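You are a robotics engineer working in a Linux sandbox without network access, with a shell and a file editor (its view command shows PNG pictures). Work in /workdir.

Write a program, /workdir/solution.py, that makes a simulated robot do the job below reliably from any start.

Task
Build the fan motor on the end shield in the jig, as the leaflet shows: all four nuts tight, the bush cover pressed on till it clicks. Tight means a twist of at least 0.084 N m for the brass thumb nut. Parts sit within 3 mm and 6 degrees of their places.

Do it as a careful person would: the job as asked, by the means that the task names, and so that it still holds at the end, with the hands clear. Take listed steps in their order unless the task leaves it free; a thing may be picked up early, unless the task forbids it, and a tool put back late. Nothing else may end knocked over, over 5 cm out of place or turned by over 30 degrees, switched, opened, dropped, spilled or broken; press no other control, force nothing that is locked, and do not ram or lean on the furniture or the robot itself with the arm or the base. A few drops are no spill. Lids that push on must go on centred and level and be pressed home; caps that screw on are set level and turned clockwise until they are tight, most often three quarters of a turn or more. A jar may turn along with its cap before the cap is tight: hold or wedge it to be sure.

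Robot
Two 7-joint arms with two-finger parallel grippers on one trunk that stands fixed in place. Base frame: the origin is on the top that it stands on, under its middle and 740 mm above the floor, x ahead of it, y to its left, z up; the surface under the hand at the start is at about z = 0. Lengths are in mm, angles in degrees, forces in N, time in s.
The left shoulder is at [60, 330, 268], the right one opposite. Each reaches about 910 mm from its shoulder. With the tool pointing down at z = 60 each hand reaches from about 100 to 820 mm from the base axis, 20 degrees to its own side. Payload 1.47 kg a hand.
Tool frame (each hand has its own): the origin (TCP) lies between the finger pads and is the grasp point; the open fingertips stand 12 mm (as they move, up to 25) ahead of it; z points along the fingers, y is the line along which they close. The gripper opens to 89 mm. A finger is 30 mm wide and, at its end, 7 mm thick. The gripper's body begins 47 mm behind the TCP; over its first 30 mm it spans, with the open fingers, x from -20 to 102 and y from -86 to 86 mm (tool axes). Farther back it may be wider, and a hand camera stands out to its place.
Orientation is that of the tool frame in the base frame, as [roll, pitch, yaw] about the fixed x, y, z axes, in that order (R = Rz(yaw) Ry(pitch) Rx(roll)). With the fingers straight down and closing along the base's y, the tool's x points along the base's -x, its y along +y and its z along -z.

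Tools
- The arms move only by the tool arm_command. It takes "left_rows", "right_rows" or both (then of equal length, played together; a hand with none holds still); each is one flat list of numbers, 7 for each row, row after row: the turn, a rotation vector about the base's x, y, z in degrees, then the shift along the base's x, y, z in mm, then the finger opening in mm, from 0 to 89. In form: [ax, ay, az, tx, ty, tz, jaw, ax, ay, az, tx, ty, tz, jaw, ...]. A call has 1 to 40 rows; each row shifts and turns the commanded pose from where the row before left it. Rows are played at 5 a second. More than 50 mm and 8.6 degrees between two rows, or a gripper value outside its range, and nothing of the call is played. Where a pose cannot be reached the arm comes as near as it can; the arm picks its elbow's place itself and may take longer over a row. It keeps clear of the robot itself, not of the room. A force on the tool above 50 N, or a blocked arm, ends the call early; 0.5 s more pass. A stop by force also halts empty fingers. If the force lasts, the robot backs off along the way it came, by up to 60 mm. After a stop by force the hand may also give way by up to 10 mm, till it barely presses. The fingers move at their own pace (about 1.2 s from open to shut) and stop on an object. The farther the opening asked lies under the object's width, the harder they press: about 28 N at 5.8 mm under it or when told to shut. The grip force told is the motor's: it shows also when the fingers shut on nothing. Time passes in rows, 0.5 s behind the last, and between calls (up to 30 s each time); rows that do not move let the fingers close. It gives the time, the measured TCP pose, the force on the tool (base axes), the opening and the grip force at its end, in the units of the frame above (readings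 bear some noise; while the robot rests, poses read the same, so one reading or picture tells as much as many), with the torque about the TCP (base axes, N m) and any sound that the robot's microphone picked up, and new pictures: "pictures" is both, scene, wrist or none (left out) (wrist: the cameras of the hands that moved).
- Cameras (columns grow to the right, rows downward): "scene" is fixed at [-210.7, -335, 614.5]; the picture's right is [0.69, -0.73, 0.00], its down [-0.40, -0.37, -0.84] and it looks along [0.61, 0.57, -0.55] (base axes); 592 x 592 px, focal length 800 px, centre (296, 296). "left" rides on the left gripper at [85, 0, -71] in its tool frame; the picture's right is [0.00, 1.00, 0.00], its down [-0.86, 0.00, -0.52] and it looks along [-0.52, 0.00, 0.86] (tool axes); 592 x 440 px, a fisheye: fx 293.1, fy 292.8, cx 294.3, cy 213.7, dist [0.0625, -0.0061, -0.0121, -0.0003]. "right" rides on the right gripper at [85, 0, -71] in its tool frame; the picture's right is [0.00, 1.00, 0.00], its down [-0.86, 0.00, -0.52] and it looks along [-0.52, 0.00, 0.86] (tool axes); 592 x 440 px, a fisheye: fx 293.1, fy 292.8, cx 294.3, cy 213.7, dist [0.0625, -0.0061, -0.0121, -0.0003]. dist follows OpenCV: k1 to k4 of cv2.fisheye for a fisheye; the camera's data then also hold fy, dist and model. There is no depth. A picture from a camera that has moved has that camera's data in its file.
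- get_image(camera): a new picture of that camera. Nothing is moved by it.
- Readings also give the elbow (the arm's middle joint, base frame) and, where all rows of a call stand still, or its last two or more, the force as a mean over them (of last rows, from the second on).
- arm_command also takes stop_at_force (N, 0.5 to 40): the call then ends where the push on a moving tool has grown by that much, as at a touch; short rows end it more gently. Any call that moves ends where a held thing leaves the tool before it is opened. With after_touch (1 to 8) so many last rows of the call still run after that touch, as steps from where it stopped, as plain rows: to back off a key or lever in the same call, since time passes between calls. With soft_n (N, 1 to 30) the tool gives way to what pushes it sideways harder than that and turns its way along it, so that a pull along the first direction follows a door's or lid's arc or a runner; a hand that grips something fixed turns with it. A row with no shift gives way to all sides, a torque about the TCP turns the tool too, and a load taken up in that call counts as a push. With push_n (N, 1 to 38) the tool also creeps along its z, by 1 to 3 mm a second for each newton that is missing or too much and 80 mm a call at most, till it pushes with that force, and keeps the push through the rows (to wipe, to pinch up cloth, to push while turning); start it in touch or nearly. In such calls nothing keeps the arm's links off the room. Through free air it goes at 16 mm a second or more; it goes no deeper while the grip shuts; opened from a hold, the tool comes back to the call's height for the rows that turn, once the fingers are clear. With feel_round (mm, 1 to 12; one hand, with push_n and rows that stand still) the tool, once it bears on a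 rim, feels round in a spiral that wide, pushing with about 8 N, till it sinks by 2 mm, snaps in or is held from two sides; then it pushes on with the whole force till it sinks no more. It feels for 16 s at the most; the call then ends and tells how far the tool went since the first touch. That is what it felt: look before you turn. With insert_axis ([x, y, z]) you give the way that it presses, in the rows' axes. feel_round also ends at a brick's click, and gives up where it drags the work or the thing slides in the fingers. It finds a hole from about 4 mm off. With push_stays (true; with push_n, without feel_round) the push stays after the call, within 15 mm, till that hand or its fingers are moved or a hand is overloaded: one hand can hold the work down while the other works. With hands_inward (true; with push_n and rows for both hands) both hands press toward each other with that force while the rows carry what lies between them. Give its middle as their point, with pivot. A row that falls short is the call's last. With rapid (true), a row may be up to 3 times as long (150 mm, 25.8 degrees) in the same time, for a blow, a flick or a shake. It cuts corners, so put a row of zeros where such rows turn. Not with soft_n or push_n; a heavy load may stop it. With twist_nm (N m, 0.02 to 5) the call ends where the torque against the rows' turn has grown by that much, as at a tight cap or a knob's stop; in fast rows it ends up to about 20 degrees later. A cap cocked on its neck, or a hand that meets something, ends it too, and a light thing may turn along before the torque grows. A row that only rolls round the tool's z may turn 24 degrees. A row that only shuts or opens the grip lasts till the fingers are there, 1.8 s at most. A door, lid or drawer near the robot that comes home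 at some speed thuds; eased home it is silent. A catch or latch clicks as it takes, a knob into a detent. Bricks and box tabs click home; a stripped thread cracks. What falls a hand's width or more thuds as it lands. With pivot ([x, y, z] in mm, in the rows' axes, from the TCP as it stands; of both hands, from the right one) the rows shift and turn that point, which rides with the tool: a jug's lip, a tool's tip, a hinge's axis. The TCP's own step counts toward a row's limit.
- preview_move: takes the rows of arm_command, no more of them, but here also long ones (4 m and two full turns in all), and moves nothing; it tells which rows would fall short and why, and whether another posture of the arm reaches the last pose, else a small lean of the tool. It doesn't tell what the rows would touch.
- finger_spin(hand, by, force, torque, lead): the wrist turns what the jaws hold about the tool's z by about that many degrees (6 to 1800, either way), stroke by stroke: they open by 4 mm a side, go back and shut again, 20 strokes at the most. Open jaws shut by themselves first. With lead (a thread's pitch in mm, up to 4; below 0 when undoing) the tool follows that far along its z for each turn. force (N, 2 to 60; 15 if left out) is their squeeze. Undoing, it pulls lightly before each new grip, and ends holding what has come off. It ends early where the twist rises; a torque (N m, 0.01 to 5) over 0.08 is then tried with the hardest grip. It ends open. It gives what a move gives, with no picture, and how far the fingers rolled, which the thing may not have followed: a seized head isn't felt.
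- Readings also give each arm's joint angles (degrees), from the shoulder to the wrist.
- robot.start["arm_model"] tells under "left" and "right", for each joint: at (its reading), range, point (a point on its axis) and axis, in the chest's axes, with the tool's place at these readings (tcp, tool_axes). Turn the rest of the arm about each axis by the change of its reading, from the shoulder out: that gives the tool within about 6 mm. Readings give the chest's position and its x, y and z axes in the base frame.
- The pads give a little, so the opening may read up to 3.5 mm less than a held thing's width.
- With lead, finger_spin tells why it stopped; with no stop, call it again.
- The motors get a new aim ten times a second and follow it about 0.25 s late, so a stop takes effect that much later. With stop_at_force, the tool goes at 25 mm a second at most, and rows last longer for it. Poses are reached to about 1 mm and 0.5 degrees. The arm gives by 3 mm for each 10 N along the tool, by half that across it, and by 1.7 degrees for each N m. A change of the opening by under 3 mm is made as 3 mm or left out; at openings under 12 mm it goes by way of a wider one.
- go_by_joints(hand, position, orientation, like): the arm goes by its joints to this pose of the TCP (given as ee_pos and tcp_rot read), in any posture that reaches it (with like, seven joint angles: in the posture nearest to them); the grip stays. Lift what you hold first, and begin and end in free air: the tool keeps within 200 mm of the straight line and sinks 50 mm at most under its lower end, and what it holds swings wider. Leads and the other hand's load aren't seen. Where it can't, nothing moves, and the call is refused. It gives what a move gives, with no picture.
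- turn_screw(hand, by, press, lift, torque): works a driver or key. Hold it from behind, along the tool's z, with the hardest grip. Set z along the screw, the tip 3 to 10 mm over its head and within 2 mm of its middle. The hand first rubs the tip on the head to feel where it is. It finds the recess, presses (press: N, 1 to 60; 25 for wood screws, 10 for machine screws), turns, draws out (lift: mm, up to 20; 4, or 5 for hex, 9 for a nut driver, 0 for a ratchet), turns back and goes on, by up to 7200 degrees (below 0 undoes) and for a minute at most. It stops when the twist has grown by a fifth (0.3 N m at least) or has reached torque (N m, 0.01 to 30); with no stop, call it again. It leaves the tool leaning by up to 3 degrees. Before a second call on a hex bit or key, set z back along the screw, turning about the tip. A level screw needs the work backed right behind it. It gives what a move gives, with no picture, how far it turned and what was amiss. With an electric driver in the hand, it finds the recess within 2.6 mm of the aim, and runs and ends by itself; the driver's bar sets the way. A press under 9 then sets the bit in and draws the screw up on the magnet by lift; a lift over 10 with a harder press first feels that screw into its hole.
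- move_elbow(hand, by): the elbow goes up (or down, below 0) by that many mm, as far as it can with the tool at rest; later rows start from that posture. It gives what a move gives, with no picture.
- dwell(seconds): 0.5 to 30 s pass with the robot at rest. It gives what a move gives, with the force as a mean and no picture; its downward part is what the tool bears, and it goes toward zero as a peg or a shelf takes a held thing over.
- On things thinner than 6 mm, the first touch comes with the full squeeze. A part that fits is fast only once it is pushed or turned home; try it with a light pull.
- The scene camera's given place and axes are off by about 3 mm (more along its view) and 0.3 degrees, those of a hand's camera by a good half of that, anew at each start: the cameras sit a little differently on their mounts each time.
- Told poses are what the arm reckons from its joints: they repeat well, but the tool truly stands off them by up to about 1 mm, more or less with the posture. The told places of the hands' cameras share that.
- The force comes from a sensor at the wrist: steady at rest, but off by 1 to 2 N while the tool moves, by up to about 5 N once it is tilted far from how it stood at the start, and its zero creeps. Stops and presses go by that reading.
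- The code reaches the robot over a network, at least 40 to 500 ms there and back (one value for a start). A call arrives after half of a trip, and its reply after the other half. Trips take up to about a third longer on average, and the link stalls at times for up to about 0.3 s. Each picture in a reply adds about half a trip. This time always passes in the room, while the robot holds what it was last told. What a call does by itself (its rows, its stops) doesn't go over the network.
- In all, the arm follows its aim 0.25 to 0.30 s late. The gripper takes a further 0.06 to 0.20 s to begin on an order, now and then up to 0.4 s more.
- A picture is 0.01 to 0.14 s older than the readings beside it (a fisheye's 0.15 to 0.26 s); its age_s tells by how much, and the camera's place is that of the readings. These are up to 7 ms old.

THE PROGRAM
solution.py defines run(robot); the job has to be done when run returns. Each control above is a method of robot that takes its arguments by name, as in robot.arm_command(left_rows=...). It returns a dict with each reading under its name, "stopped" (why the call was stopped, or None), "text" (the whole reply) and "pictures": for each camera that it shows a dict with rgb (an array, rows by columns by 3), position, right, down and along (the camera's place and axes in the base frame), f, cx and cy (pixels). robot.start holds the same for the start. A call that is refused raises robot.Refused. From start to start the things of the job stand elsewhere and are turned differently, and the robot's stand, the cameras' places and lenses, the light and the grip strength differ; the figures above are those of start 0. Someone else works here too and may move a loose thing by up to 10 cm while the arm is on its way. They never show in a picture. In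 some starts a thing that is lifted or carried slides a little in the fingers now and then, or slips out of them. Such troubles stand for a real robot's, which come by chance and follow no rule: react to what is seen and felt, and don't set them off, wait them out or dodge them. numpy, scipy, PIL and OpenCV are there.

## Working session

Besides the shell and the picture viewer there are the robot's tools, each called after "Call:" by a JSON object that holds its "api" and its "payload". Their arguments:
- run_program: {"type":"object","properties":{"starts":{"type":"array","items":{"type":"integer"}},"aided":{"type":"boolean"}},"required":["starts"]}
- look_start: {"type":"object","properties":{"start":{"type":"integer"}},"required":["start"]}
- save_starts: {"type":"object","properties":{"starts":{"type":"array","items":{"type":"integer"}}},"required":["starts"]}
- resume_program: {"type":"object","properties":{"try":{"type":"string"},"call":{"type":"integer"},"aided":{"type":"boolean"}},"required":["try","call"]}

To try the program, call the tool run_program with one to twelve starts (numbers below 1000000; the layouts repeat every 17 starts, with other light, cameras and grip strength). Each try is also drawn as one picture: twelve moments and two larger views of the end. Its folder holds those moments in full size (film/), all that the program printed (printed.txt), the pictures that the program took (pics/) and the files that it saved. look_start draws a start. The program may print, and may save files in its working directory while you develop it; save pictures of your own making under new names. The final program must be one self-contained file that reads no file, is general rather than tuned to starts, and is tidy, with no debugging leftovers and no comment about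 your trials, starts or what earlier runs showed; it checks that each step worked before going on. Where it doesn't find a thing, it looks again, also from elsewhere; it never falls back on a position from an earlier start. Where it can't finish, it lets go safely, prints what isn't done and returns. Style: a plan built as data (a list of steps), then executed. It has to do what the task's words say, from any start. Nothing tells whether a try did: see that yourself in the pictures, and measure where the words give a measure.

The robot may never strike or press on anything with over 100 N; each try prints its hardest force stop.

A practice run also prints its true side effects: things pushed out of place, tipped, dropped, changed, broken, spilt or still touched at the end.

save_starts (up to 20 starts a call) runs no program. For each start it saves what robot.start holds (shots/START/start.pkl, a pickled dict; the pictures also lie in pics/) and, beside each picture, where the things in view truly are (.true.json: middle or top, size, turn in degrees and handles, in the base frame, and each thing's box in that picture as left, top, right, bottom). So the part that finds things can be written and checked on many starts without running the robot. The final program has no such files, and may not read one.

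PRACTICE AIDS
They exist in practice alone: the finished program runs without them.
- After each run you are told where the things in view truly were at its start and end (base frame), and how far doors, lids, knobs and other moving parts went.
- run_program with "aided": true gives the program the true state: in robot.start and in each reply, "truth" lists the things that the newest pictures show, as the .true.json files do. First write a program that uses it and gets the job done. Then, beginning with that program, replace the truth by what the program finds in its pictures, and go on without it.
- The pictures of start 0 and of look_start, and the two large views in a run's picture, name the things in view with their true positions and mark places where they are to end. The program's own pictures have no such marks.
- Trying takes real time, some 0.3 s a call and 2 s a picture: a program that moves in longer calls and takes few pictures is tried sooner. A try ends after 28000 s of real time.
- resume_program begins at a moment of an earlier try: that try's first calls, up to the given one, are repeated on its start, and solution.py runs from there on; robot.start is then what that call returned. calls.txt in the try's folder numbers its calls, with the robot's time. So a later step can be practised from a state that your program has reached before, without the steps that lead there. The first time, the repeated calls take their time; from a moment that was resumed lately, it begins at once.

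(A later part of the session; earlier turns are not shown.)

Call:
{"api": "run_program", "payload": {"starts": [0,1,2,3,4,5,6,7,9,10,11,12], "aided": true}}

```text
start 0: the program crashed; ended at 1426 s after 821 calls; force stops 0; side effects: none; picture: runs/046_start0/film.png
truly, at the start (base frame, mm): bronze bush middle [481.0, 313.0, 7.0], turned 42.0 degrees; felt oil ring middle [420.0, 539.0, 23.0], turned -90.0 degrees; bronze bush middle [218.0, 439.0, 7.0], turned -13.0 degrees; felt oil ring middle [420.0, 484.0, 23.0], turned -90.0 degrees; wound stator middle [295.0, 611.0, 21.0], turned -144.0 degrees; cage rotor middle [201.0, 354.0, 50.0], turned -20.0 degrees; blue spacer middle [472.0, 206.0, 6.0], turned 69.0 degrees; red fibre washer middle [420.0, 429.0, 22.0], turned -90.0 degrees; front end shield middle [356.0, 47.0, 13.0], turned 53.0 degrees; white shaft collar middle [365.0, 139.0, 8.0], turned 116.0 degrees; box capacitor middle [362.0, 429.0, 16.0], turned -116.0 degrees; brass thumb nut middle [435.0, -57.0, 7.0], turned 103.0 degrees; brass thumb nut middle [231.0, -35.0, 7.0], turned 96.0 degrees; brass thumb nut middle [286.0, 140.0, 7.0], turned 2.0 degrees; brass thumb nut middle [83.0, 137.0, 7.0], turned -33.0 degrees; black bush cover middle [174.0, 169.0, 8.0], turned -139.0 degrees
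truly, at the end (base frame, mm): 
collar from z72 at [365. 139.] [358.0, 180.0, 8.0] jig[ 58. -84.   8.] tilt 180 => HELD tilt 180 off [ 0. -0.  0.] 0
capacitor from z90 at [363. 421.] [340.0, 425.0, 18.0] jig[ 40. 161.  18.] tilt 90 => HELD tilt 0 off [-0. -0.  1.] 0
felt ring from z132 at [410. 440.] [415.0, 454.0, 11.0] jig[115. 190.  11.] tilt 0 => FAILED the felt ring is not to be seen 0
front shield from z136 at [341. 133.] [393.0, 165.0, 17.0] jig[ 93. -99.  17.] tilt 160 => HELD tilt 160 off [-1.  2.  4.] 0
stator from z129 at [337. 490.] [350.0, 363.0, 29.0] jig[50. 99. 29.] tilt 90 => HELD tilt 180 off [ 1. -0.  0.] 0
cover ? => FAILED the left arm does not get there 0
Traceback (most recent call last):
  File "solution.py", line 1793, in run
    raise SystemError('end of probe')
SystemError: end of probe

start 1: the program crashed; ended at 552 s after 384 calls; force stops 0; side effects: none; picture: runs/046_start1/film.png
truly, at the start (base frame, mm): bronze bush middle [259.0, -176.0, 7.0], turned 9.0 degrees; felt oil ring middle [370.0, 289.0, 23.0], turned -90.0 degrees; bronze bush middle [225.0, -99.0, 7.0], turned 45.0 degrees; felt oil ring middle [370.0, 234.0, 23.0], turned -90.0 degrees; wound stator middle [278.0, 166.0, 21.0], turned -69.0 degrees; cage rotor middle [109.0, 252.0, 50.0], turned -158.0 degrees; blue spacer middle [431.0, 240.0, 6.0], turned -87.0 degrees; red fibre washer middle [370.0, 179.0, 22.0], turned -90.0 degrees; front end shield middle [131.0, 88.0, 13.0], turned 136.0 degrees; white shaft collar middle [398.0, -253.0, 8.0], turned -118.0 degrees; box capacitor middle [385.0, 29.0, 16.0], turned -172.0 degrees; brass thumb nut middle [233.0, -334.0, 7.0], turned 111.0 degrees; brass thumb nut middle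 [408.0, 91.0, 7.0], turned -76.0 degrees; brass thumb nut middle [315.0, -213.0, 7.0], turned -156.0 degrees; brass thumb nut middle [355.0, 90.0, 7.0], turned -79.0 degrees; black bush cover middle [191.0, -152.0, 8.0], turned -108.0 degrees
truly, at the end (base frame, mm): bronze bush middle [259.0, -176.0, 7.0], turned 9.0 degrees; felt oil ring middle [370.0, 289.0, 23.0], turned -90.0 degrees; bronze bush middle [255.0, -109.0, 7.0], turned 53.0 degrees; felt oil ring middle [370.0, 234.0, 23.0], turned -90.0 degrees; wound stator middle [278.0, 166.0, 21.0], turned -69.0 degrees; cage rotor middle [109.0, 252.0, 50.0], turned -158.0 degrees; blue spacer middle [538.0, 380.0, 6.0], turned -64.0 degrees; red fibre washer middle [458.0, 372.0, 2.0], turned -78.0 degrees; front end shield middle [160.0, 141.0, 13.0], turned 123.0 degrees; white shaft collar middle [398.0, -253.0, 8.0], turned -118.0 degrees; box capacitor middle [367.0, -12.0, 16.0], turned -134.0 degrees; brass thumb nut middle [233.0, -334.0, 7.0], turned 111.0 degrees; brass thumb nut middle [408.0, 91.0, 7.0], turned -76.0 degrees; brass thumb nut middle [315.0, -213.0, 7.0], turned -156.0 degrees; brass thumb nut middle [355.0, 90.0, 7.0], turned -79.0 degrees; black bush cover middle [203.0, -169.0, 8.0], turned -94.0 degrees
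capacitor from z92 at [377.  28.] [356.0, -7.0, 16.0] jig[106. -21.  16.] tilt 0 => HELD tilt 0 off [1. 1. 0.] 0
washer from z98 at [370. 179.] [425.0, 175.0, 2.0] jig[176. 161.   2.] tilt 0 => HELD tilt 0 off [-0. -1. -0.] 0
spacer from z142 at [398. 161.] [427.0, 208.0, 6.0] jig[178. 194.   6.] tilt 0 => HELD tilt 0 off [ 0.  0. -0.] 0
bush from z69 at [225. -99.] [225.0, -100.0, 7.0] jig[ -25. -113.    7.] tilt 0 => HELD tilt 0 off [ 0. -0.  0.] 0
cover from z111 at [ 191. -153.] [185.0, -170.0, 8.0] jig[ -65. -183.    8.] tilt 0 => HELD tilt 0 off [ 0. -0. -0.] 0
front shield from z98 at [129.  86.] [121.0, 88.0, 13.0] jig[-129.   75.   13.] tilt 0 => HELD tilt 0 off [ 1.  1. -0.] 0
Traceback (most recent call last):
  File "solution.py", line 1793, in run
    raise SystemError('end of probe')
SystemError: end of probe

start 2: the program crashed; ended at 943 s after 520 calls; force stops 0; side effects: none; picture: runs/046_start2/film.png
truly, at the start (base frame, mm): bronze bush middle [322.0, 382.0, 7.0], turned -69.0 degrees; felt oil ring middle [420.0, 339.0, 23.0], turned -90.0 degrees; bronze bush middle [491.0, 391.0, 7.0], turned 141.0 degrees; felt oil ring middle [420.0, 284.0, 23.0], turned -90.0 degrees; wound stator middle [436.0, 69.0, 21.0], turned -165.0 degrees; cage rotor middle [339.0, 226.0, 15.0], turned -179.0 degrees; blue spacer middle [517.0, 350.0, 6.0], turned -153.0 degrees; red fibre washer middle [420.0, 229.0, 22.0], turned -90.0 degrees; front end shield middle [107.0, 8.0, 13.0], turned 52.0 degrees; white shaft collar middle [238.0, -68.0, 8.0], turned 18.0 degrees; box capacitor middle [124.0, -205.0, 16.0], turned 14.0 degrees; brass thumb nut middle [342.0, -97.0, 7.0], turned -132.0 degrees; brass thumb nut middle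 [279.0, -152.0, 7.0], turned -180.0 degrees; brass thumb nut middle [474.0, -109.0, 7.0], turned 55.0 degrees; brass thumb nut middle [400.0, -132.0, 7.0], turned 98.0 degrees; black bush cover middle [290.0, -235.0, 8.0], turned 8.0 degrees
truly, at the end (base frame, mm): bronze bush middle [322.0, 382.0, 7.0], turned -69.0 degrees; felt oil ring middle [420.0, 339.0, 23.0], turned -90.0 degrees; bronze bush middle [491.0, 391.0, 7.0], turned 141.0 degrees; felt oil ring middle [420.0, 284.0, 23.0], turned -90.0 degrees; wound stator middle [436.0, 69.0, 21.0], turned -165.0 degrees; cage rotor middle [339.0, 226.0, 15.0], turned -179.0 degrees; blue spacer middle [577.0, 385.0, 6.0], turned -145.0 degrees; red fibre washer middle [174.0, 75.0, 2.0], turned -15.0 degrees; front end shield middle [150.0, 40.0, 13.0], turned -31.0 degrees; white shaft collar middle [239.0, -73.0, 8.0], turned 6.0 degrees; box capacitor middle [195.0, -97.0, 16.0], turned -120.0 degrees; brass thumb nut middle [342.0, -97.0, 7.0], turned -132.0 degrees; brass thumb nut middle [279.0, -152.0, 7.0], turned -180.0 degrees; brass thumb nut middle [474.0, -109.0, 7.0], turned 55.0 degrees; brass thumb nut middle [400.0, -132.0, 7.0], turned 98.0 degrees; black bush cover middle [290.0, -219.0, 8.0], turned -3.0 degrees
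spacer from z67 at [516. 350.] [574.0, 337.0, 6.0] jig[274. 273.   6.] tilt 0 => HELD tilt 0 off [1. 0. 0.] 0
washer from z127 at [417. 223.] [306.0, 187.0, 2.0] jig[  6. 123.   2.] tilt 0 => HELD tilt 0 off [-0. -0.  0.] 0
collar from z72 at [238. -68.] [242.0, -64.0, 8.0] jig[ -58. -128.    8.] tilt 0 => HELD tilt 0 off [ 0. -1.  1.] 0
cover ? => FAILED the cover has slipped 0
capacitor from z87 at [191. -81.] [207.0, -55.0, 8.0] jig[ -93. -119.    8.] tilt 90 => HELD tilt 0 off [0. 1. 0.] 0
front shield from z137 at [175. -53.]  => FAILED gave up 5
Traceback (most recent call last):
  File "solution.py", line 1793, in run
    raise SystemError('end of probe')
SystemError: end of probe

start 3: the program crashed; ended at 635 s after 436 calls; force stops 0; side effects: none; picture: runs/046_start3/film.png
truly, at the start (base frame, mm): bronze bush middle [418.0, 159.0, 7.0], turned -42.0 degrees; felt oil ring middle [370.0, 489.0, 23.0], turned -97.0 degrees; bronze bush middle [175.0, 231.0, 7.0], turned -97.0 degrees; felt oil ring middle [370.0, 434.0, 23.0], turned -90.0 degrees; wound stator middle [462.0, 530.0, 21.0], turned 55.0 degrees; cage rotor middle [310.0, 473.0, 50.0], turned 69.0 degrees; blue spacer middle [416.0, 230.0, 6.0], turned -9.0 degrees; red fibre washer middle [370.0, 379.0, 22.0], turned -90.0 degrees; front end shield middle [238.0, 379.0, 13.0], turned -115.0 degrees; white shaft collar middle [259.0, 80.0, 8.0], turned 109.0 degrees; box capacitor middle [253.0, 33.0, 16.0], turned 31.0 degrees; brass thumb nut middle [393.0, 318.0, 7.0], turned -94.0 degrees; brass thumb nut middle [303.0, 86.0, 7.0], turned -172.0 degrees; brass thumb nut middle [102.0, 183.0, 7.0], turned -143.0 degrees; brass thumb nut middle [387.0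, 67.0, 7.0], turned -97.0 degrees; black bush cover middle [396.0, -84.0, 8.0], turned 48.0 degrees
truly, at the end (base frame, mm): bronze bush middle [418.0, 159.0, 7.0], turned -42.0 degrees; felt oil ring middle [370.0, 489.0, 23.0], turned -97.0 degrees; bronze bush middle [175.0, 231.0, 7.0], turned -97.0 degrees; felt oil ring middle [370.0, 434.0, 23.0], turned -90.0 degrees; wound stator middle [542.0, 524.0, 21.0], turned 22.0 degrees; cage rotor middle [310.0, 473.0, 50.0], turned 69.0 degrees; blue spacer middle [403.0, 218.0, 6.0], turned -81.0 degrees; red fibre washer middle [370.0, 379.0, 22.0], turned -90.0 degrees; front end shield middle [192.0, 578.0, 13.0], turned -28.0 degrees; white shaft collar middle [229.0, 58.0, 8.0], turned 96.0 degrees; box capacitor middle [295.0, -7.0, 16.0], turned 54.0 degrees; brass thumb nut middle [369.0, 102.0, 7.0], turned 31.0 degrees; brass thumb nut middle [303.0, 86.0, 7.0], turned -172.0 degrees; brass thumb nut middle [102.0, 183.0, 7.0], turned -143.0 degrees; brass thumb nut middle [387.0, 67.0, 7.0], turned -97.0 degrees; black bush cover middle [369.0, -38.0, 8.0], turned -147.0 degrees
front shield from z80 at [192. 577.] [201.0, 572.0, 13.0] jig[-49. 357.  13.] tilt 0 => HELD tilt 0 off [ 1.  1. -0.] 0
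cover from z123 at [388. -54.] [401.0, -32.0, 8.0] jig[ 151. -247.    8.] tilt 180 => HELD tilt 180 off [ 1. -0.  0.] 0
spacer from z117 at [407. 228.] [445.0, 228.0, 6.0] jig[195.  13.   6.] tilt 180 => HELD tilt 180 off [-0. -0.  0.] 0
capacitor from z87 at [252.  33.] [258.0, 26.0, 18.0] jig[   8. -189.   18.] tilt 90 => HELD tilt 0 off [ 0. -1. -0.] 0
stator from z131 at [413. 348.] [444.0, 351.0, 21.0] jig[194. 136.  21.] tilt 0 => HELD tilt 0 off [ 0. -0.  1.] 0
collar from z110 at [259.  80.] [254.0, 74.0, 8.0] jig[   4. -141.    8.] tilt 0 => HELD tilt 0 off [ 0.  0. -0.] 0
Traceback (most recent call last):
  File "solution.py", line 1793, in run
    raise SystemError('end of probe')
SystemError: end of probe

start 4: the program crashed; ended at 881 s after 526 calls; force stops 0; side effects: none; picture: runs/046_start4/film.png
truly, at the start (base frame, mm): bronze bush middle [273.0, -5.0, 7.0], turned -133.0 degrees; felt oil ring middle [607.0, 297.0, 23.0], turned -135.0 degrees; bronze bush middle [209.0, 166.0, 7.0], turned -156.0 degrees; felt oil ring middle [568.0, 258.0, 23.0], turned -135.0 degrees; wound stator middle [506.0, 472.0, 21.0], turned 52.0 degrees; cage rotor middle [420.0, 327.0, 16.0], turned 135.0 degrees; blue spacer middle [459.0, 154.0, 6.0], turned -65.0 degrees; red fibre washer middle [530.0, 219.0, 22.0], turned -135.0 degrees; front end shield middle [62.0, 179.0, 13.0], turned 89.0 degrees; white shaft collar middle [242.0, -52.0, 8.0], turned -75.0 degrees; box capacitor middle [198.0, 76.0, 16.0], turned -178.0 degrees; brass thumb nut middle [476.0, 252.0, 7.0], turned -118.0 degrees; brass thumb nut middle [234.0, 227.0, 7.0], turned -22.0 degrees; brass thumb nut middle [372.0, 299.0, 7.0], turned -13.0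 degrees; brass thumb nut middle [168.0, -112.0, 7.0], turned -21.0 degrees; black bush cover middle [416.0, 116.0, 8.0], turned -31.0 degrees
truly, at the end (base frame, mm): bronze bush middle [273.0, -5.0, 7.0], turned -133.0 degrees; felt oil ring middle [607.0, 297.0, 23.0], turned -135.0 degrees; bronze bush middle [208.0, 168.0, 7.0], turned -158.0 degrees; felt oil ring middle [568.0, 258.0, 23.0], turned -135.0 degrees; wound stator middle [505.0, 509.0, 21.0], turned 22.0 degrees; cage rotor middle [420.0, 327.0, 16.0], turned 135.0 degrees; blue spacer middle [410.0, 417.0, 6.0], turned 51.0 degrees; red fibre washer middle [530.0, 219.0, 22.0], turned -135.0 degrees; front end shield middle [326.0, 396.0, 13.0], turned -80.0 degrees; white shaft collar middle [222.0, -36.0, 8.0], turned -92.0 degrees; box capacitor middle [209.0, 92.0, 16.0], turned 122.0 degrees; brass thumb nut middle [476.0, 252.0, 7.0], turned -118.0 degrees; brass thumb nut middle [234.0, 227.0, 7.0], turned -22.0 degrees; brass thumb nut middle [372.0, 299.0, 7.0], turned -13.0 degrees; brass thumb nut middle [168.0, -112.0, 7.0], turned -21.0 degrees; black bush cover middle [291.0, 54.0, 8.0], turned -39.0 degrees
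front shield from z113 at [190. 152.] [208.0, 142.0, 16.0] jig[ -53. -117.   16.] tilt 163 => HELD tilt 163 off [0. 3. 3.] 1
capacitor from z87 at [197.  76.] [214.0, 79.0, 16.0] jig[  -4. -157.   16.] tilt 0 => HELD tilt 0 off [1. 0. 0.] 0
stator from z115 at [506. 472.] [466.0, 514.0, 29.0] jig[-133.  329.   29.] tilt 90 => HELD tilt 0 off [ 0. -1. -0.] 0
cover from z72 at [416. 116.] [408.0, 104.0, 8.0] jig[115.  -2.   8.] tilt 0 => HELD tilt 0 off [-1.  0. -0.] 0
spacer from z142 at [458. 154.] [473.0, 134.0, 6.0] jig[140.  65.   6.] tilt 180 => HELD tilt 180 off [-0.  0. -0.] 0
collar from z123 at [261. -26.] [228.0, -20.0, 8.0] jig[  76. -217.    8.] tilt 0 => HELD tilt 0 off [ 0.  0. -0.] 0
Traceback (most recent call last):
  File "solution.py", line 1793, in run
    raise SystemError('end of probe')
SystemError: end of probe

start 5: the program crashed; ended at 560 s after 400 calls; force stops 0; side effects: none; picture: runs/046_start5/film.png
truly, at the start (base frame, mm): bronze bush middle [197.0, 215.0, 7.0], turned 33.0 degrees; felt oil ring middle [607.0, 297.0, 23.0], turned -135.0 degrees; bronze bush middle [627.0, 440.0, 7.0], turned -36.0 degrees; felt oil ring middle [568.0, 258.0, 23.0], turned -135.0 degrees; wound stator middle [255.0, 329.0, 21.0], turned 17.0 degrees; cage rotor middle [480.0, 141.0, 50.0], turned -92.0 degrees; blue spacer middle [552.0, 489.0, 6.0], turned 67.0 degrees; red fibre washer middle [530.0, 219.0, 22.0], turned -135.0 degrees; front end shield middle [172.0, 68.0, 13.0], turned 59.0 degrees; white shaft collar middle [366.0, 79.0, 8.0], turned 50.0 degrees; box capacitor middle [300.0, -7.0, 16.0], turned -82.0 degrees; brass thumb nut middle [386.0, 269.0, 7.0], turned 110.0 degrees; brass thumb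 nut middle [120.0, 31.0, 7.0], turned -150.0 degrees; brass thumb nut middle [143.0, -90.0, 7.0], turned 62.0 degrees; brass thumb nut middle [271.0, -64.0, 7.0], turned -167.0 degrees; black bush cover middle [379.0, 20.0, 8.0], turned -9.0 degrees
truly, at the end (base frame, mm): bronze bush middle [448.0, 427.0, 7.0], turned -21.0 degrees; felt oil ring middle [607.0, 297.0, 23.0], turned -135.0 degrees; bronze bush middle [627.0, 440.0, 7.0], turned -36.0 degrees; felt oil ring middle [568.0, 258.0, 23.0], turned -135.0 degrees; wound stator middle [338.0, 360.0, 21.0], turned 6.0 degrees; cage rotor middle [480.0, 141.0, 50.0], turned -92.0 degrees; blue spacer middle [552.0, 489.0, 6.0], turned 67.0 degrees; red fibre washer middle [530.0, 219.0, 22.0], turned -135.0 degrees; front end shield middle [209.0, 92.0, 13.0], turned 122.0 degrees; white shaft collar middle [425.0, 85.0, 8.0], turned 114.0 degrees; box capacitor middle [318.0, 23.0, 16.0], turned -50.0 degrees; brass thumb nut middle [386.0, 269.0, 7.0], turned 110.0 degrees; brass thumb nut middle [120.0, 31.0, 7.0], turned -150.0 degrees; brass thumb nut middle [143.0, -90.0, 7.0], turned 62.0 degrees; brass thumb nut middle [271.0, -64.0, 7.0], turned -167.0 degrees; black bush cover middle [420.0, 318.0, 8.0], turned -22.0 degrees
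cover from z111 at [378.  19.]  => HELD tilt 180 off [0. 1. 0.] 0
capacitor from z117 at [329.  58.] [317.0, 48.0, 16.0] jig[  91. -106.   16.] tilt 0 => HELD tilt 0 off [ 1. -0. -1.] 0
stator from z95 at [255. 328.] [259.0, 315.0, 21.0] jig[-139.   42.   21.] tilt 0 => HELD tilt 0 off [-0.  1. -0.] 0
collar from z71 at [364.  79.] [360.0, 71.0, 8.0] jig[105. -59.   8.] tilt 0 => HELD tilt 0 off [-0.  0.  0.] 0
bush from z69 at [241. 115.] [247.0, 121.0, 8.0] jig[ -10. -103.    8.] tilt 90 => HELD tilt 180 off [0. 0. 0.] 0
front shield from z104 at [211. 103.] [195.0, 97.0, 13.0] jig[ -30. -157.   13.] tilt 0 => HELD tilt 0 off [0. 1. 0.] 0
Traceback (most recent call last):
  File "solution.py", line 1793, in run
    raise SystemError('end of probe')
SystemError: end of probe

start 6: the program crashed; ended at 712 s after 423 calls; force stops 0; side effects: none; picture: runs/046_start6/film.png
truly, at the start (base frame, mm): bronze bush middle [246.0, 181.0, 7.0], turned 135.0 degrees; felt oil ring middle [320.0, 339.0, 23.0], turned -90.0 degrees; bronze bush middle [-37.0, 288.0, 7.0], turned -179.0 degrees; felt oil ring middle [320.0, 284.0, 23.0], turned -90.0 degrees; wound stator middle [287.0, 442.0, 21.0], turned -37.0 degrees; cage rotor middle [-4.0, 102.0, 50.0], turned 7.0 degrees; blue spacer middle [203.0, 186.0, 6.0], turned -71.0 degrees; red fibre washer middle [320.0, 229.0, 22.0], turned -90.0 degrees; front end shield middle [129.0, -58.0, 13.0], turned -83.0 degrees; white shaft collar middle [333.0, -43.0, 8.0], turned 19.0 degrees; box capacitor middle [58.0, 89.0, 16.0], turned 138.0 degrees; brass thumb nut middle [165.0, -322.0, 7.0], turned 144.0 degrees; brass thumb nut middle [287.0, -161.0, 7.0], turned 94.0 degrees; brass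 thumb nut middle [150.0, 189.0, 7.0], turned 145.0 degrees; brass thumb nut middle [245.0, -139.0, 7.0], turned -129.0 degrees; black bush cover middle [398.0, -236.0, 8.0], turned -165.0 degrees
truly, at the end (base frame, mm): 
washer from z117 at [286. 164.] [270.0, 170.0, 2.0] jig[ 70. 106.   2.] tilt 0 => HELD tilt 0 off [0. 0. 0.] 0
felt ring from z123 at [278. 167.] [290.0, 184.0, 3.0] jig[ 90. 120.   3.] tilt 0 => HELD tilt 0 off [1. 0. 0.] 0
spacer from z68 at [202. 186.] [211.0, 181.0, 6.0] jig[ 11. 117.   6.] tilt 0 => HELD tilt 0 off [ 0.  0. -0.] 0
front shield from z99 at [128. -58.] [130.0, -57.0, 13.0] jig[ -70. -121.   13.] tilt 0 => HELD tilt 0 off [ 1.  1. -0.] 0
capacitor from z126 at [57. 87.] [59.0, 84.0, 16.0] jig[-141.   20.   16.] tilt 0 => HELD tilt 0 off [ 1.  0. -0.] 0
cover from z111 at [332. -76.] [435.0, -150.0, 8.0] jig[ 235. -214.    8.] tilt 180 => HELD tilt 180 off [-0.  0. -0.] 0
Traceback (most recent call last):
  File "solution.py", line 1793, in run
    raise SystemError('end of probe')
SystemError: end of probe

start 7: the program crashed; ended at 700 s after 476 calls; force stops 0; side effects: none; picture: runs/046_start7/film.png
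truly, at the start (base frame, mm): bronze bush middle [246.0, 417.0, 7.0], turned 166.0 degrees; felt oil ring middle [420.0, 439.0, 23.0], turned -90.0 degrees; bronze bush middle [268.0, 9.0, 7.0], turned 23.0 degrees; felt oil ring middle [420.0, 384.0, 23.0], turned -90.0 degrees; wound stator middle [427.0, 62.0, 21.0], turned -81.0 degrees; cage rotor middle [289.0, 375.0, 50.0], turned 83.0 degrees; blue spacer middle [438.0, 536.0, 6.0], turned 16.0 degrees; red fibre washer middle [420.0, 329.0, 22.0], turned -90.0 degrees; front end shield middle [203.0, 264.0, 13.0], turned -100.0 degrees; white shaft collar middle [317.0, -34.0, 8.0], turned 126.0 degrees; box capacitor middle [370.0, -11.0, 16.0], turned -77.0 degrees; brass thumb nut middle [400.0, 203.0, 7.0], turned 30.0 degrees; brass thumb nut middle [199.0, -216.0, 7.0], turned 101.0 degrees; brass thumb nut middle [537.0, -90.0, 7.0], turned -115.0 degrees; brass thumb nut middle [217.0, 37.0, 7.0], turned -149.0 degrees; black bush cover middle [155.0, 189.0, 8.0], turned 25.0 degrees
truly, at the end (base frame, mm): bronze bush middle [246.0, 417.0, 7.0], turned 166.0 degrees; felt oil ring middle [420.0, 439.0, 23.0], turned -90.0 degrees; bronze bush middle [291.0, 54.0, 7.0], turned 90.0 degrees; felt oil ring middle [420.0, 384.0, 23.0], turned -90.0 degrees; wound stator middle [427.0, 62.0, 21.0], turned -81.0 degrees; cage rotor middle [289.0, 375.0, 50.0], turned 83.0 degrees; red fibre washer middle [336.0, 281.0, 2.0], turned 16.0 degrees; white shaft collar middle [343.0, -7.0, 8.0], turned 138.0 degrees; box capacitor middle [407.0, -59.0, 16.0], turned -142.0 degrees; brass thumb nut middle [400.0, 203.0, 7.0], turned 30.0 degrees; brass thumb nut middle [199.0, -216.0, 7.0], turned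 101.0 degrees; brass thumb nut middle [537.0, -90.0, 7.0], turned -115.0 degrees; brass thumb nut middle [217.0, 37.0, 7.0], turned -149.0 degrees; black bush cover middle [159.0, 140.0, 8.0], turned -145.0 degrees; rear end shield middle [314.0, 164.0, 58.0], turned -90.0 degrees
washer from z128 at [409. 303.] [409.0, 273.0, 2.0] jig[110. 109.   2.] tilt 180 => HELD tilt 180 off [0. 0. 0.] 0
bush from z69 at [245.  70.] [247.0, 70.0, 7.0] jig[-53. -94.   7.] tilt 0 => HELD tilt 0 off [-0.  0.  1.] 0
capacitor from z110 at [373.  61.] [381.0, 63.0, 18.0] jig[  81. -101.   18.] tilt 90 => HELD tilt 0 off [-0. -0.  0.] 0
collar from z108 at [317.  18.] [320.0, 30.0, 8.0] jig[  20. -134.    8.] tilt 0 => HELD tilt 0 off [ 0.  0. -0.] 0
front shield from z155 at [256. 530.] [265.0, 527.0, 13.0] jig[-34. 363.  13.] tilt 0 => HELD tilt 0 off [-0.  0. -5.] 0
cover from z81 at [172. 141.] [168.0, 139.0, 8.0] jig[-132.  -25.    8.] tilt 0 => HELD tilt 0 off [-1. -1. -0.] 0
Traceback (most recent call last):
  File "solution.py", line 1793, in run
    raise SystemError('end of probe')
SystemError: end of probe

start 9: the program crashed; ended at 784 s after 477 calls; force stops 0; side effects: none; picture: runs/046_start9/film.png
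truly, at the start (base frame, mm): bronze bush middle [202.0, 56.0, 7.0], turned 166.0 degrees; felt oil ring middle [420.0, 339.0, 23.0], turned -90.0 degrees; bronze bush middle [355.0, 173.0, 7.0], turned -159.0 degrees; felt oil ring middle [421.0, 284.0, 23.0], turned -71.0 degrees; wound stator middle [134.0, 167.0, 21.0], turned 43.0 degrees; cage rotor middle [404.0, 268.0, 15.0], turned 53.0 degrees; blue spacer middle [459.0, 311.0, 6.0], turned 149.0 degrees; red fibre washer middle [420.0, 229.0, 22.0], turned -90.0 degrees; front end shield middle [213.0, -58.0, 13.0], turned -96.0 degrees; white shaft collar middle [455.0, -303.0, 8.0], turned 147.0 degrees; box capacitor middle [439.0, 61.0, 16.0], turned 21.0 degrees; brass thumb nut middle [345.0, -131.0, 7.0], turned -3.0 degrees; brass thumb nut middle [457.0, -45.0, 7.0], turned 23.0 degrees; brass thumb nut middle [411.0, 107.0, 7.0], turned 11.0 degrees; brass thumb nut middle [398.0, -151.0, 7.0], turned -12.0 degrees; black bush cover middle [386.0, -246.0, 8.0], turned -145.0 degrees
truly, at the end (base frame, mm): bronze bush middle [202.0, 56.0, 7.0], turned 166.0 degrees; felt oil ring middle [420.0, 339.0, 23.0], turned -90.0 degrees; bronze bush middle [355.0, 173.0, 7.0], turned -159.0 degrees; felt oil ring middle [421.0, 284.0, 23.0], turned -71.0 degrees; wound stator middle [134.0, 167.0, 21.0], turned 43.0 degrees; cage rotor middle [404.0, 268.0, 15.0], turned 53.0 degrees; blue spacer middle [339.0, -41.0, 6.0], turned 9.0 degrees; red fibre washer middle [312.0, 206.0, 2.0], turned 128.0 degrees; front end shield middle [239.0, -73.0, 13.0], turned -156.0 degrees; white shaft collar middle [410.0, -242.0, 8.0], turned 162.0 degrees; box capacitor middle [282.0, -157.0, 16.0],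 turned -142.0 degrees; brass thumb nut middle [345.0, -131.0, 7.0], turned -3.0 degrees; brass thumb nut middle [457.0, -45.0, 7.0], turned 23.0 degrees; brass thumb nut middle [411.0, 107.0, 7.0], turned 11.0 degrees; brass thumb nut middle [398.0, -151.0, 7.0], turned -12.0 degrees; black bush cover middle [376.0, -83.0, 8.0], turned -129.0 degrees
cover from z107 at [ 378. -115.] [410.0, -119.0, 8.0] jig[ 110. -183.    8.] tilt 0 => HELD tilt 0 off [ 0.  1. -0.] 0
spacer from z94 at [455. 298.] [456.0, 283.0, 6.0] jig[156. 219.   6.] tilt 0 => HELD tilt 0 off [ 0.  1. -0.] 1
collar from z107 at [ 422. -119.] [464.0, -183.0, 8.0] jig[ 164. -247.    8.] tilt 180 => HELD tilt 180 off [ 1. -0.  0.] 0
washer from z131 at [382. 165.] [391.0, 174.0, 2.0] jig[ 91. 109.   2.] tilt 0 => HELD tilt 0 off [ 1. -0. -1.] 1
front shield from z81 at [213. -56.] [231.0, -66.0, 13.0] jig[ -69. -131.   13.] tilt 0 => HELD tilt 0 off [ 1. -1. -0.] 0
capacitor from z87 at [440.  62.] [403.0, 9.0, 8.0] jig[103. -55.   8.] tilt 90 => HELD tilt 0 off [1. 1. 0.] 0
Traceback (most recent call last):
  File "solution.py", line 1793, in run
    raise SystemError('end of probe')
SystemError: end of probe

start 10: the program crashed; ended at 1155 s after 876 calls; force stops 0; side effects: none; picture: runs/046_start10/film.png
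truly, at the start (base frame, mm): bronze bush middle [258.0, 213.0, 7.0], turned 141.0 degrees; felt oil ring middle [370.0, 389.0, 23.0], turned -90.0 degrees; bronze bush middle [425.0, 495.0, 7.0], turned 166.0 degrees; felt oil ring middle [370.0, 334.0, 23.0], turned -90.0 degrees; wound stator middle [302.0, 289.0, 21.0], turned 6.0 degrees; cage rotor middle [406.0, 71.0, 15.0], turned -88.0 degrees; blue spacer middle [156.0, 164.0, 6.0], turned 138.0 degrees; red fibre washer middle [370.0, 279.0, 22.0], turned -90.0 degrees; front end shield middle [194.0, -53.0, 13.0], turned -34.0 degrees; white shaft collar middle [112.0, 151.0, 8.0], turned -64.0 degrees; box capacitor middle [271.0, -23.0, 16.0], turned 17.0 degrees; brass thumb nut middle [314.0, -41.0, 7.0], turned -113.0 degrees; brass thumb nut middle [67.0, 105.0, 7.0], turned -117.0 degrees; brass thumb nut middle [357.0, 120.0, 7.0], turned -170.0 degrees; brass thumb nut middle [433.0, -17.0, 7.0], turned 124.0 degrees; black bush cover middle [384.0, -170.0, 8.0], turned -140.0 degrees
truly, at the end (base frame, mm): 
cover from z97 at [364. -80.] [353.0, -69.0, 8.0] jig[ 103. -184.    8.] tilt 0 => HELD tilt 0 off [ 0. -0.  0.] 0
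front shield from z99 at [193. -52.] [175.0, -76.0, 13.0] jig[ -75. -191.   13.] tilt 0 => HELD tilt 0 off [ 1. -1.  0.] 0
washer from z97 at [369. 279.] [371.0, 260.0, 10.0] jig[121. 145.  10.] tilt 0 => FAILED the washer is not to be seen 0
capacitor from z87 at [270. -23.] [267.0, -52.0, 8.0] jig[  17. -167.    8.] tilt 90 => HELD tilt 0 off [-0. -0.  0.] 0
spacer from z67 at [156. 165.] [150.0, 166.0, 6.0] jig[-100.   51.    6.] tilt 0 => HELD tilt 0 off [ 1.  0. -0.] 0
collar from z71 at [273. -11.]  => HELD tilt 180 off [ 0. -0. -0.] 0
Traceback (most recent call last):
  File "solution.py", line 1793, in run
    raise SystemError('end of probe')
SystemError: end of probe

start 11: the program crashed; ended at 1171 s after 838 calls; force stops 0; side effects: none; picture: runs/046_start11/film.png
truly, at the start (base frame, mm): bronze bush middle [422.0, 437.0, 7.0], turned -122.0 degrees; felt oil ring middle [607.0, 296.0, 23.0], turned -135.0 degrees; bronze bush middle [467.0, 262.0, 7.0], turned 128.0 degrees; felt oil ring middle [569.0, 257.0, 23.0], turned -135.0 degrees; wound stator middle [364.0, 394.0, 21.0], turned -122.0 degrees; cage rotor middle [307.0, 329.0, 50.0], turned 155.0 degrees; blue spacer middle [277.0, 94.0, 6.0], turned -139.0 degrees; red fibre washer middle [530.0, 218.0, 22.0], turned -135.0 degrees; front end shield middle [245.0, -11.0, 13.0], turned -89.0 degrees; white shaft collar middle [200.0, -79.0, 8.0], turned -126.0 degrees; box capacitor middle [108.0, 46.0, 16.0], turned 52.0 degrees; brass thumb nut middle [376.0, 60.0, 7.0], turned -73.0 degrees; brass thumb nut middle [283.0, 53.0, 7.0], turned -169.0 degrees; brass thumb nut middle [436.0, 206.0, 7.0], turned 58.0 degrees; brass thumb nut middle [114.0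, -95.0, 7.0], turned 122.0 degrees; black bush cover middle [185.0, 204.0, 8.0], turned 23.0 degrees
truly, at the end (base frame, mm): 
bush from z69 at [466. 261.] [468.0, 245.0, 7.0] jig[ 57. 141.   7.] tilt 0 => HELD tilt 0 off [ 0. -1. -0.] 0
capacitor from z87 at [108.  45.] [141.0, 45.0, 8.0] jig[ -32. -232.    8.] tilt 90 => HELD tilt 0 off [ 1. -1. -0.] 0
cover from z118 at [252.  68.] [274.0, 73.0, 8.0] jig[  42. -118.    8.] tilt 180 => HELD tilt 180 off [ 0. -1.  1.] 0
stator from z146 at [359. 342.]  => HELD tilt None off None 0
felt ring from z131 at [542. 244.]  => FAILED the felt ring is not to be seen 0
front shield from z132 at [259.  12.]  => HELD tilt None off None 0
Traceback (most recent call last):
  File "solution.py", line 1793, in run
    raise SystemError('end of probe')
SystemError: end of probe

start 12: the program crashed; ended at 827 s after 479 calls; force stops 0; side effects: none; picture: runs/046_start12/film.png
truly, at the start (base frame, mm): bronze bush middle [190.0, 250.0, 7.0], turned 83.0 degrees; felt oil ring middle [420.0, 339.0, 23.0], turned -90.0 degrees; bronze bush middle [369.0, 177.0, 7.0], turned 144.0 degrees; felt oil ring middle [420.0, 284.0, 23.0], turned -90.0 degrees; wound stator middle [194.0, 388.0, 21.0], turned 149.0 degrees; cage rotor middle [436.0, 63.0, 50.0], turned -82.0 degrees; blue spacer middle [310.0, 409.0, 6.0], turned -161.0 degrees; red fibre washer middle [420.0, 229.0, 22.0], turned -90.0 degrees; front end shield middle [185.0, 79.0, 13.0], turned -63.0 degrees; white shaft collar middle [458.0, -114.0, 8.0], turned 62.0 degrees; box capacitor middle [266.0, 234.0, 16.0], turned 142.0 degrees; brass thumb nut middle [293.0, -55.0, 7.0], turned 27.0 degrees; brass thumb nut middle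 [416.0, 129.0, 7.0], turned -5.0 degrees; brass thumb nut middle [485.0, -45.0, 7.0], turned -40.0 degrees; brass thumb nut middle [387.0, -201.0, 7.0], turned -165.0 degrees; black bush cover middle [251.0, -114.0, 8.0], turned 92.0 degrees
truly, at the end (base frame, mm): bronze bush middle [190.0, 250.0, 7.0], turned 83.0 degrees; felt oil ring middle [420.0, 339.0, 23.0], turned -90.0 degrees; bronze bush middle [417.0, 8.0, 7.0], turned 79.0 degrees; felt oil ring middle [420.0, 284.0, 23.0], turned -90.0 degrees; wound stator middle [541.0, 313.0, 21.0], turned 178.0 degrees; cage rotor middle [436.0, 63.0, 50.0], turned -82.0 degrees; blue spacer middle [407.0, 531.0, 6.0], turned -134.0 degrees; red fibre washer middle [420.0, 229.0, 22.0], turned -90.0 degrees; front end shield middle [152.0, 101.0, 13.0], turned -57.0 degrees; white shaft collar middle [458.0, -114.0, 8.0], turned 62.0 degrees; box capacitor middle [313.0, 207.0, 16.0], turned 154.0 degrees; brass thumb nut middle [293.0, -55.0, 7.0], turned 27.0 degrees; brass thumb nut middle [416.0, 129.0, 7.0], turned -5.0 degrees; brass thumb nut middle [485.0, -45.0, 7.0], turned -40.0 degrees; brass thumb nut middle [387.0, -201.0, 7.0], turned -165.0 degrees; black bush cover middle [256.0, -109.0, 8.0], turned 49.0 degrees
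capacitor from z101 at [287. 208.] [305.0, 193.0, 16.0] jig[  5. 129.  16.] tilt 0 => HELD tilt 0 off [ 1. -1. -0.] 0
front shield from z81 at [185.  79.] [189.0, 69.0, 13.0] jig[-111.    5.   13.] tilt 0 => HELD tilt 0 off [0. 0. 1.] 0
cover from z109 at [ 250. -114.] [275.0, -109.0, 8.0] jig[ -24. -173.    8.] tilt 0 => HELD tilt 0 off [ 1. -0. -0.] 0
stator from z133 at [358. 228.] [315.0, 276.0, 29.0] jig[ 15. 212.  29.] tilt 90 => HELD tilt 0 off [1. 1. 0.] 0
spacer from z67 at [308. 409.] [330.0, 374.0, 8.0] jig[ 29. 310.   8.] tilt 90 => HELD tilt 180 off [0. 1. 0.] 0
bush from z119 at [366. 173.] [360.0, 174.0, 7.0] jig[ 60. 110.   7.] tilt 0 => HELD tilt 0 off [1. 0. 1.] 0
Traceback (most recent call last):
  File "solution.py", line 1793, in run
    raise SystemError('end of probe')
SystemError: end of probe
```

```bash
cd /workdir; cat dev/build.sh; dev/build.sh final; wc -l solution.py src/*.py; awk 'length>120' src/*.py; tail -5 solution.py
```

```text
#!/bin/bash
# build.sh [final | flags...]
cd /workdir; python3 - "$@" <<'PY'
import sys,glob
s='\n\n\n'.join(open(f).read().strip('\n') for f in sorted(glob.glob('src/*.py')))+'\n'
if sys.argv[1:]!=['final']:
    s+='\nAIDED_CHECK=NUT_TRUTH=False\n'+open('dev/wrap.py').read()
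    for a in sys.argv[1:]: s+=(open(a).read() if a.endswith('.py') else a)+'\n'
compile(s,'solution.py','exec'); open('solution.py','w').write(s); print(len(s.split('\n')),'lines')
PY
1650 lines
  1649 solution.py
   226 src/a_geometry.py
   130 src/b_models.py
   350 src/c_vision.py
   291 src/d_arm.py
   205 src/e_bench.py
   439 src/f_job.py
  3290 total
            del steps[0]
    except (Impasse, *job.troubles) as trouble:
        print(f"Stopped: {trouble}. Not fitted: {', '.join(step.part.name for step in steps)}.")
    if all(arm.home is not None for arm in job.arms):
        job.leave()
```

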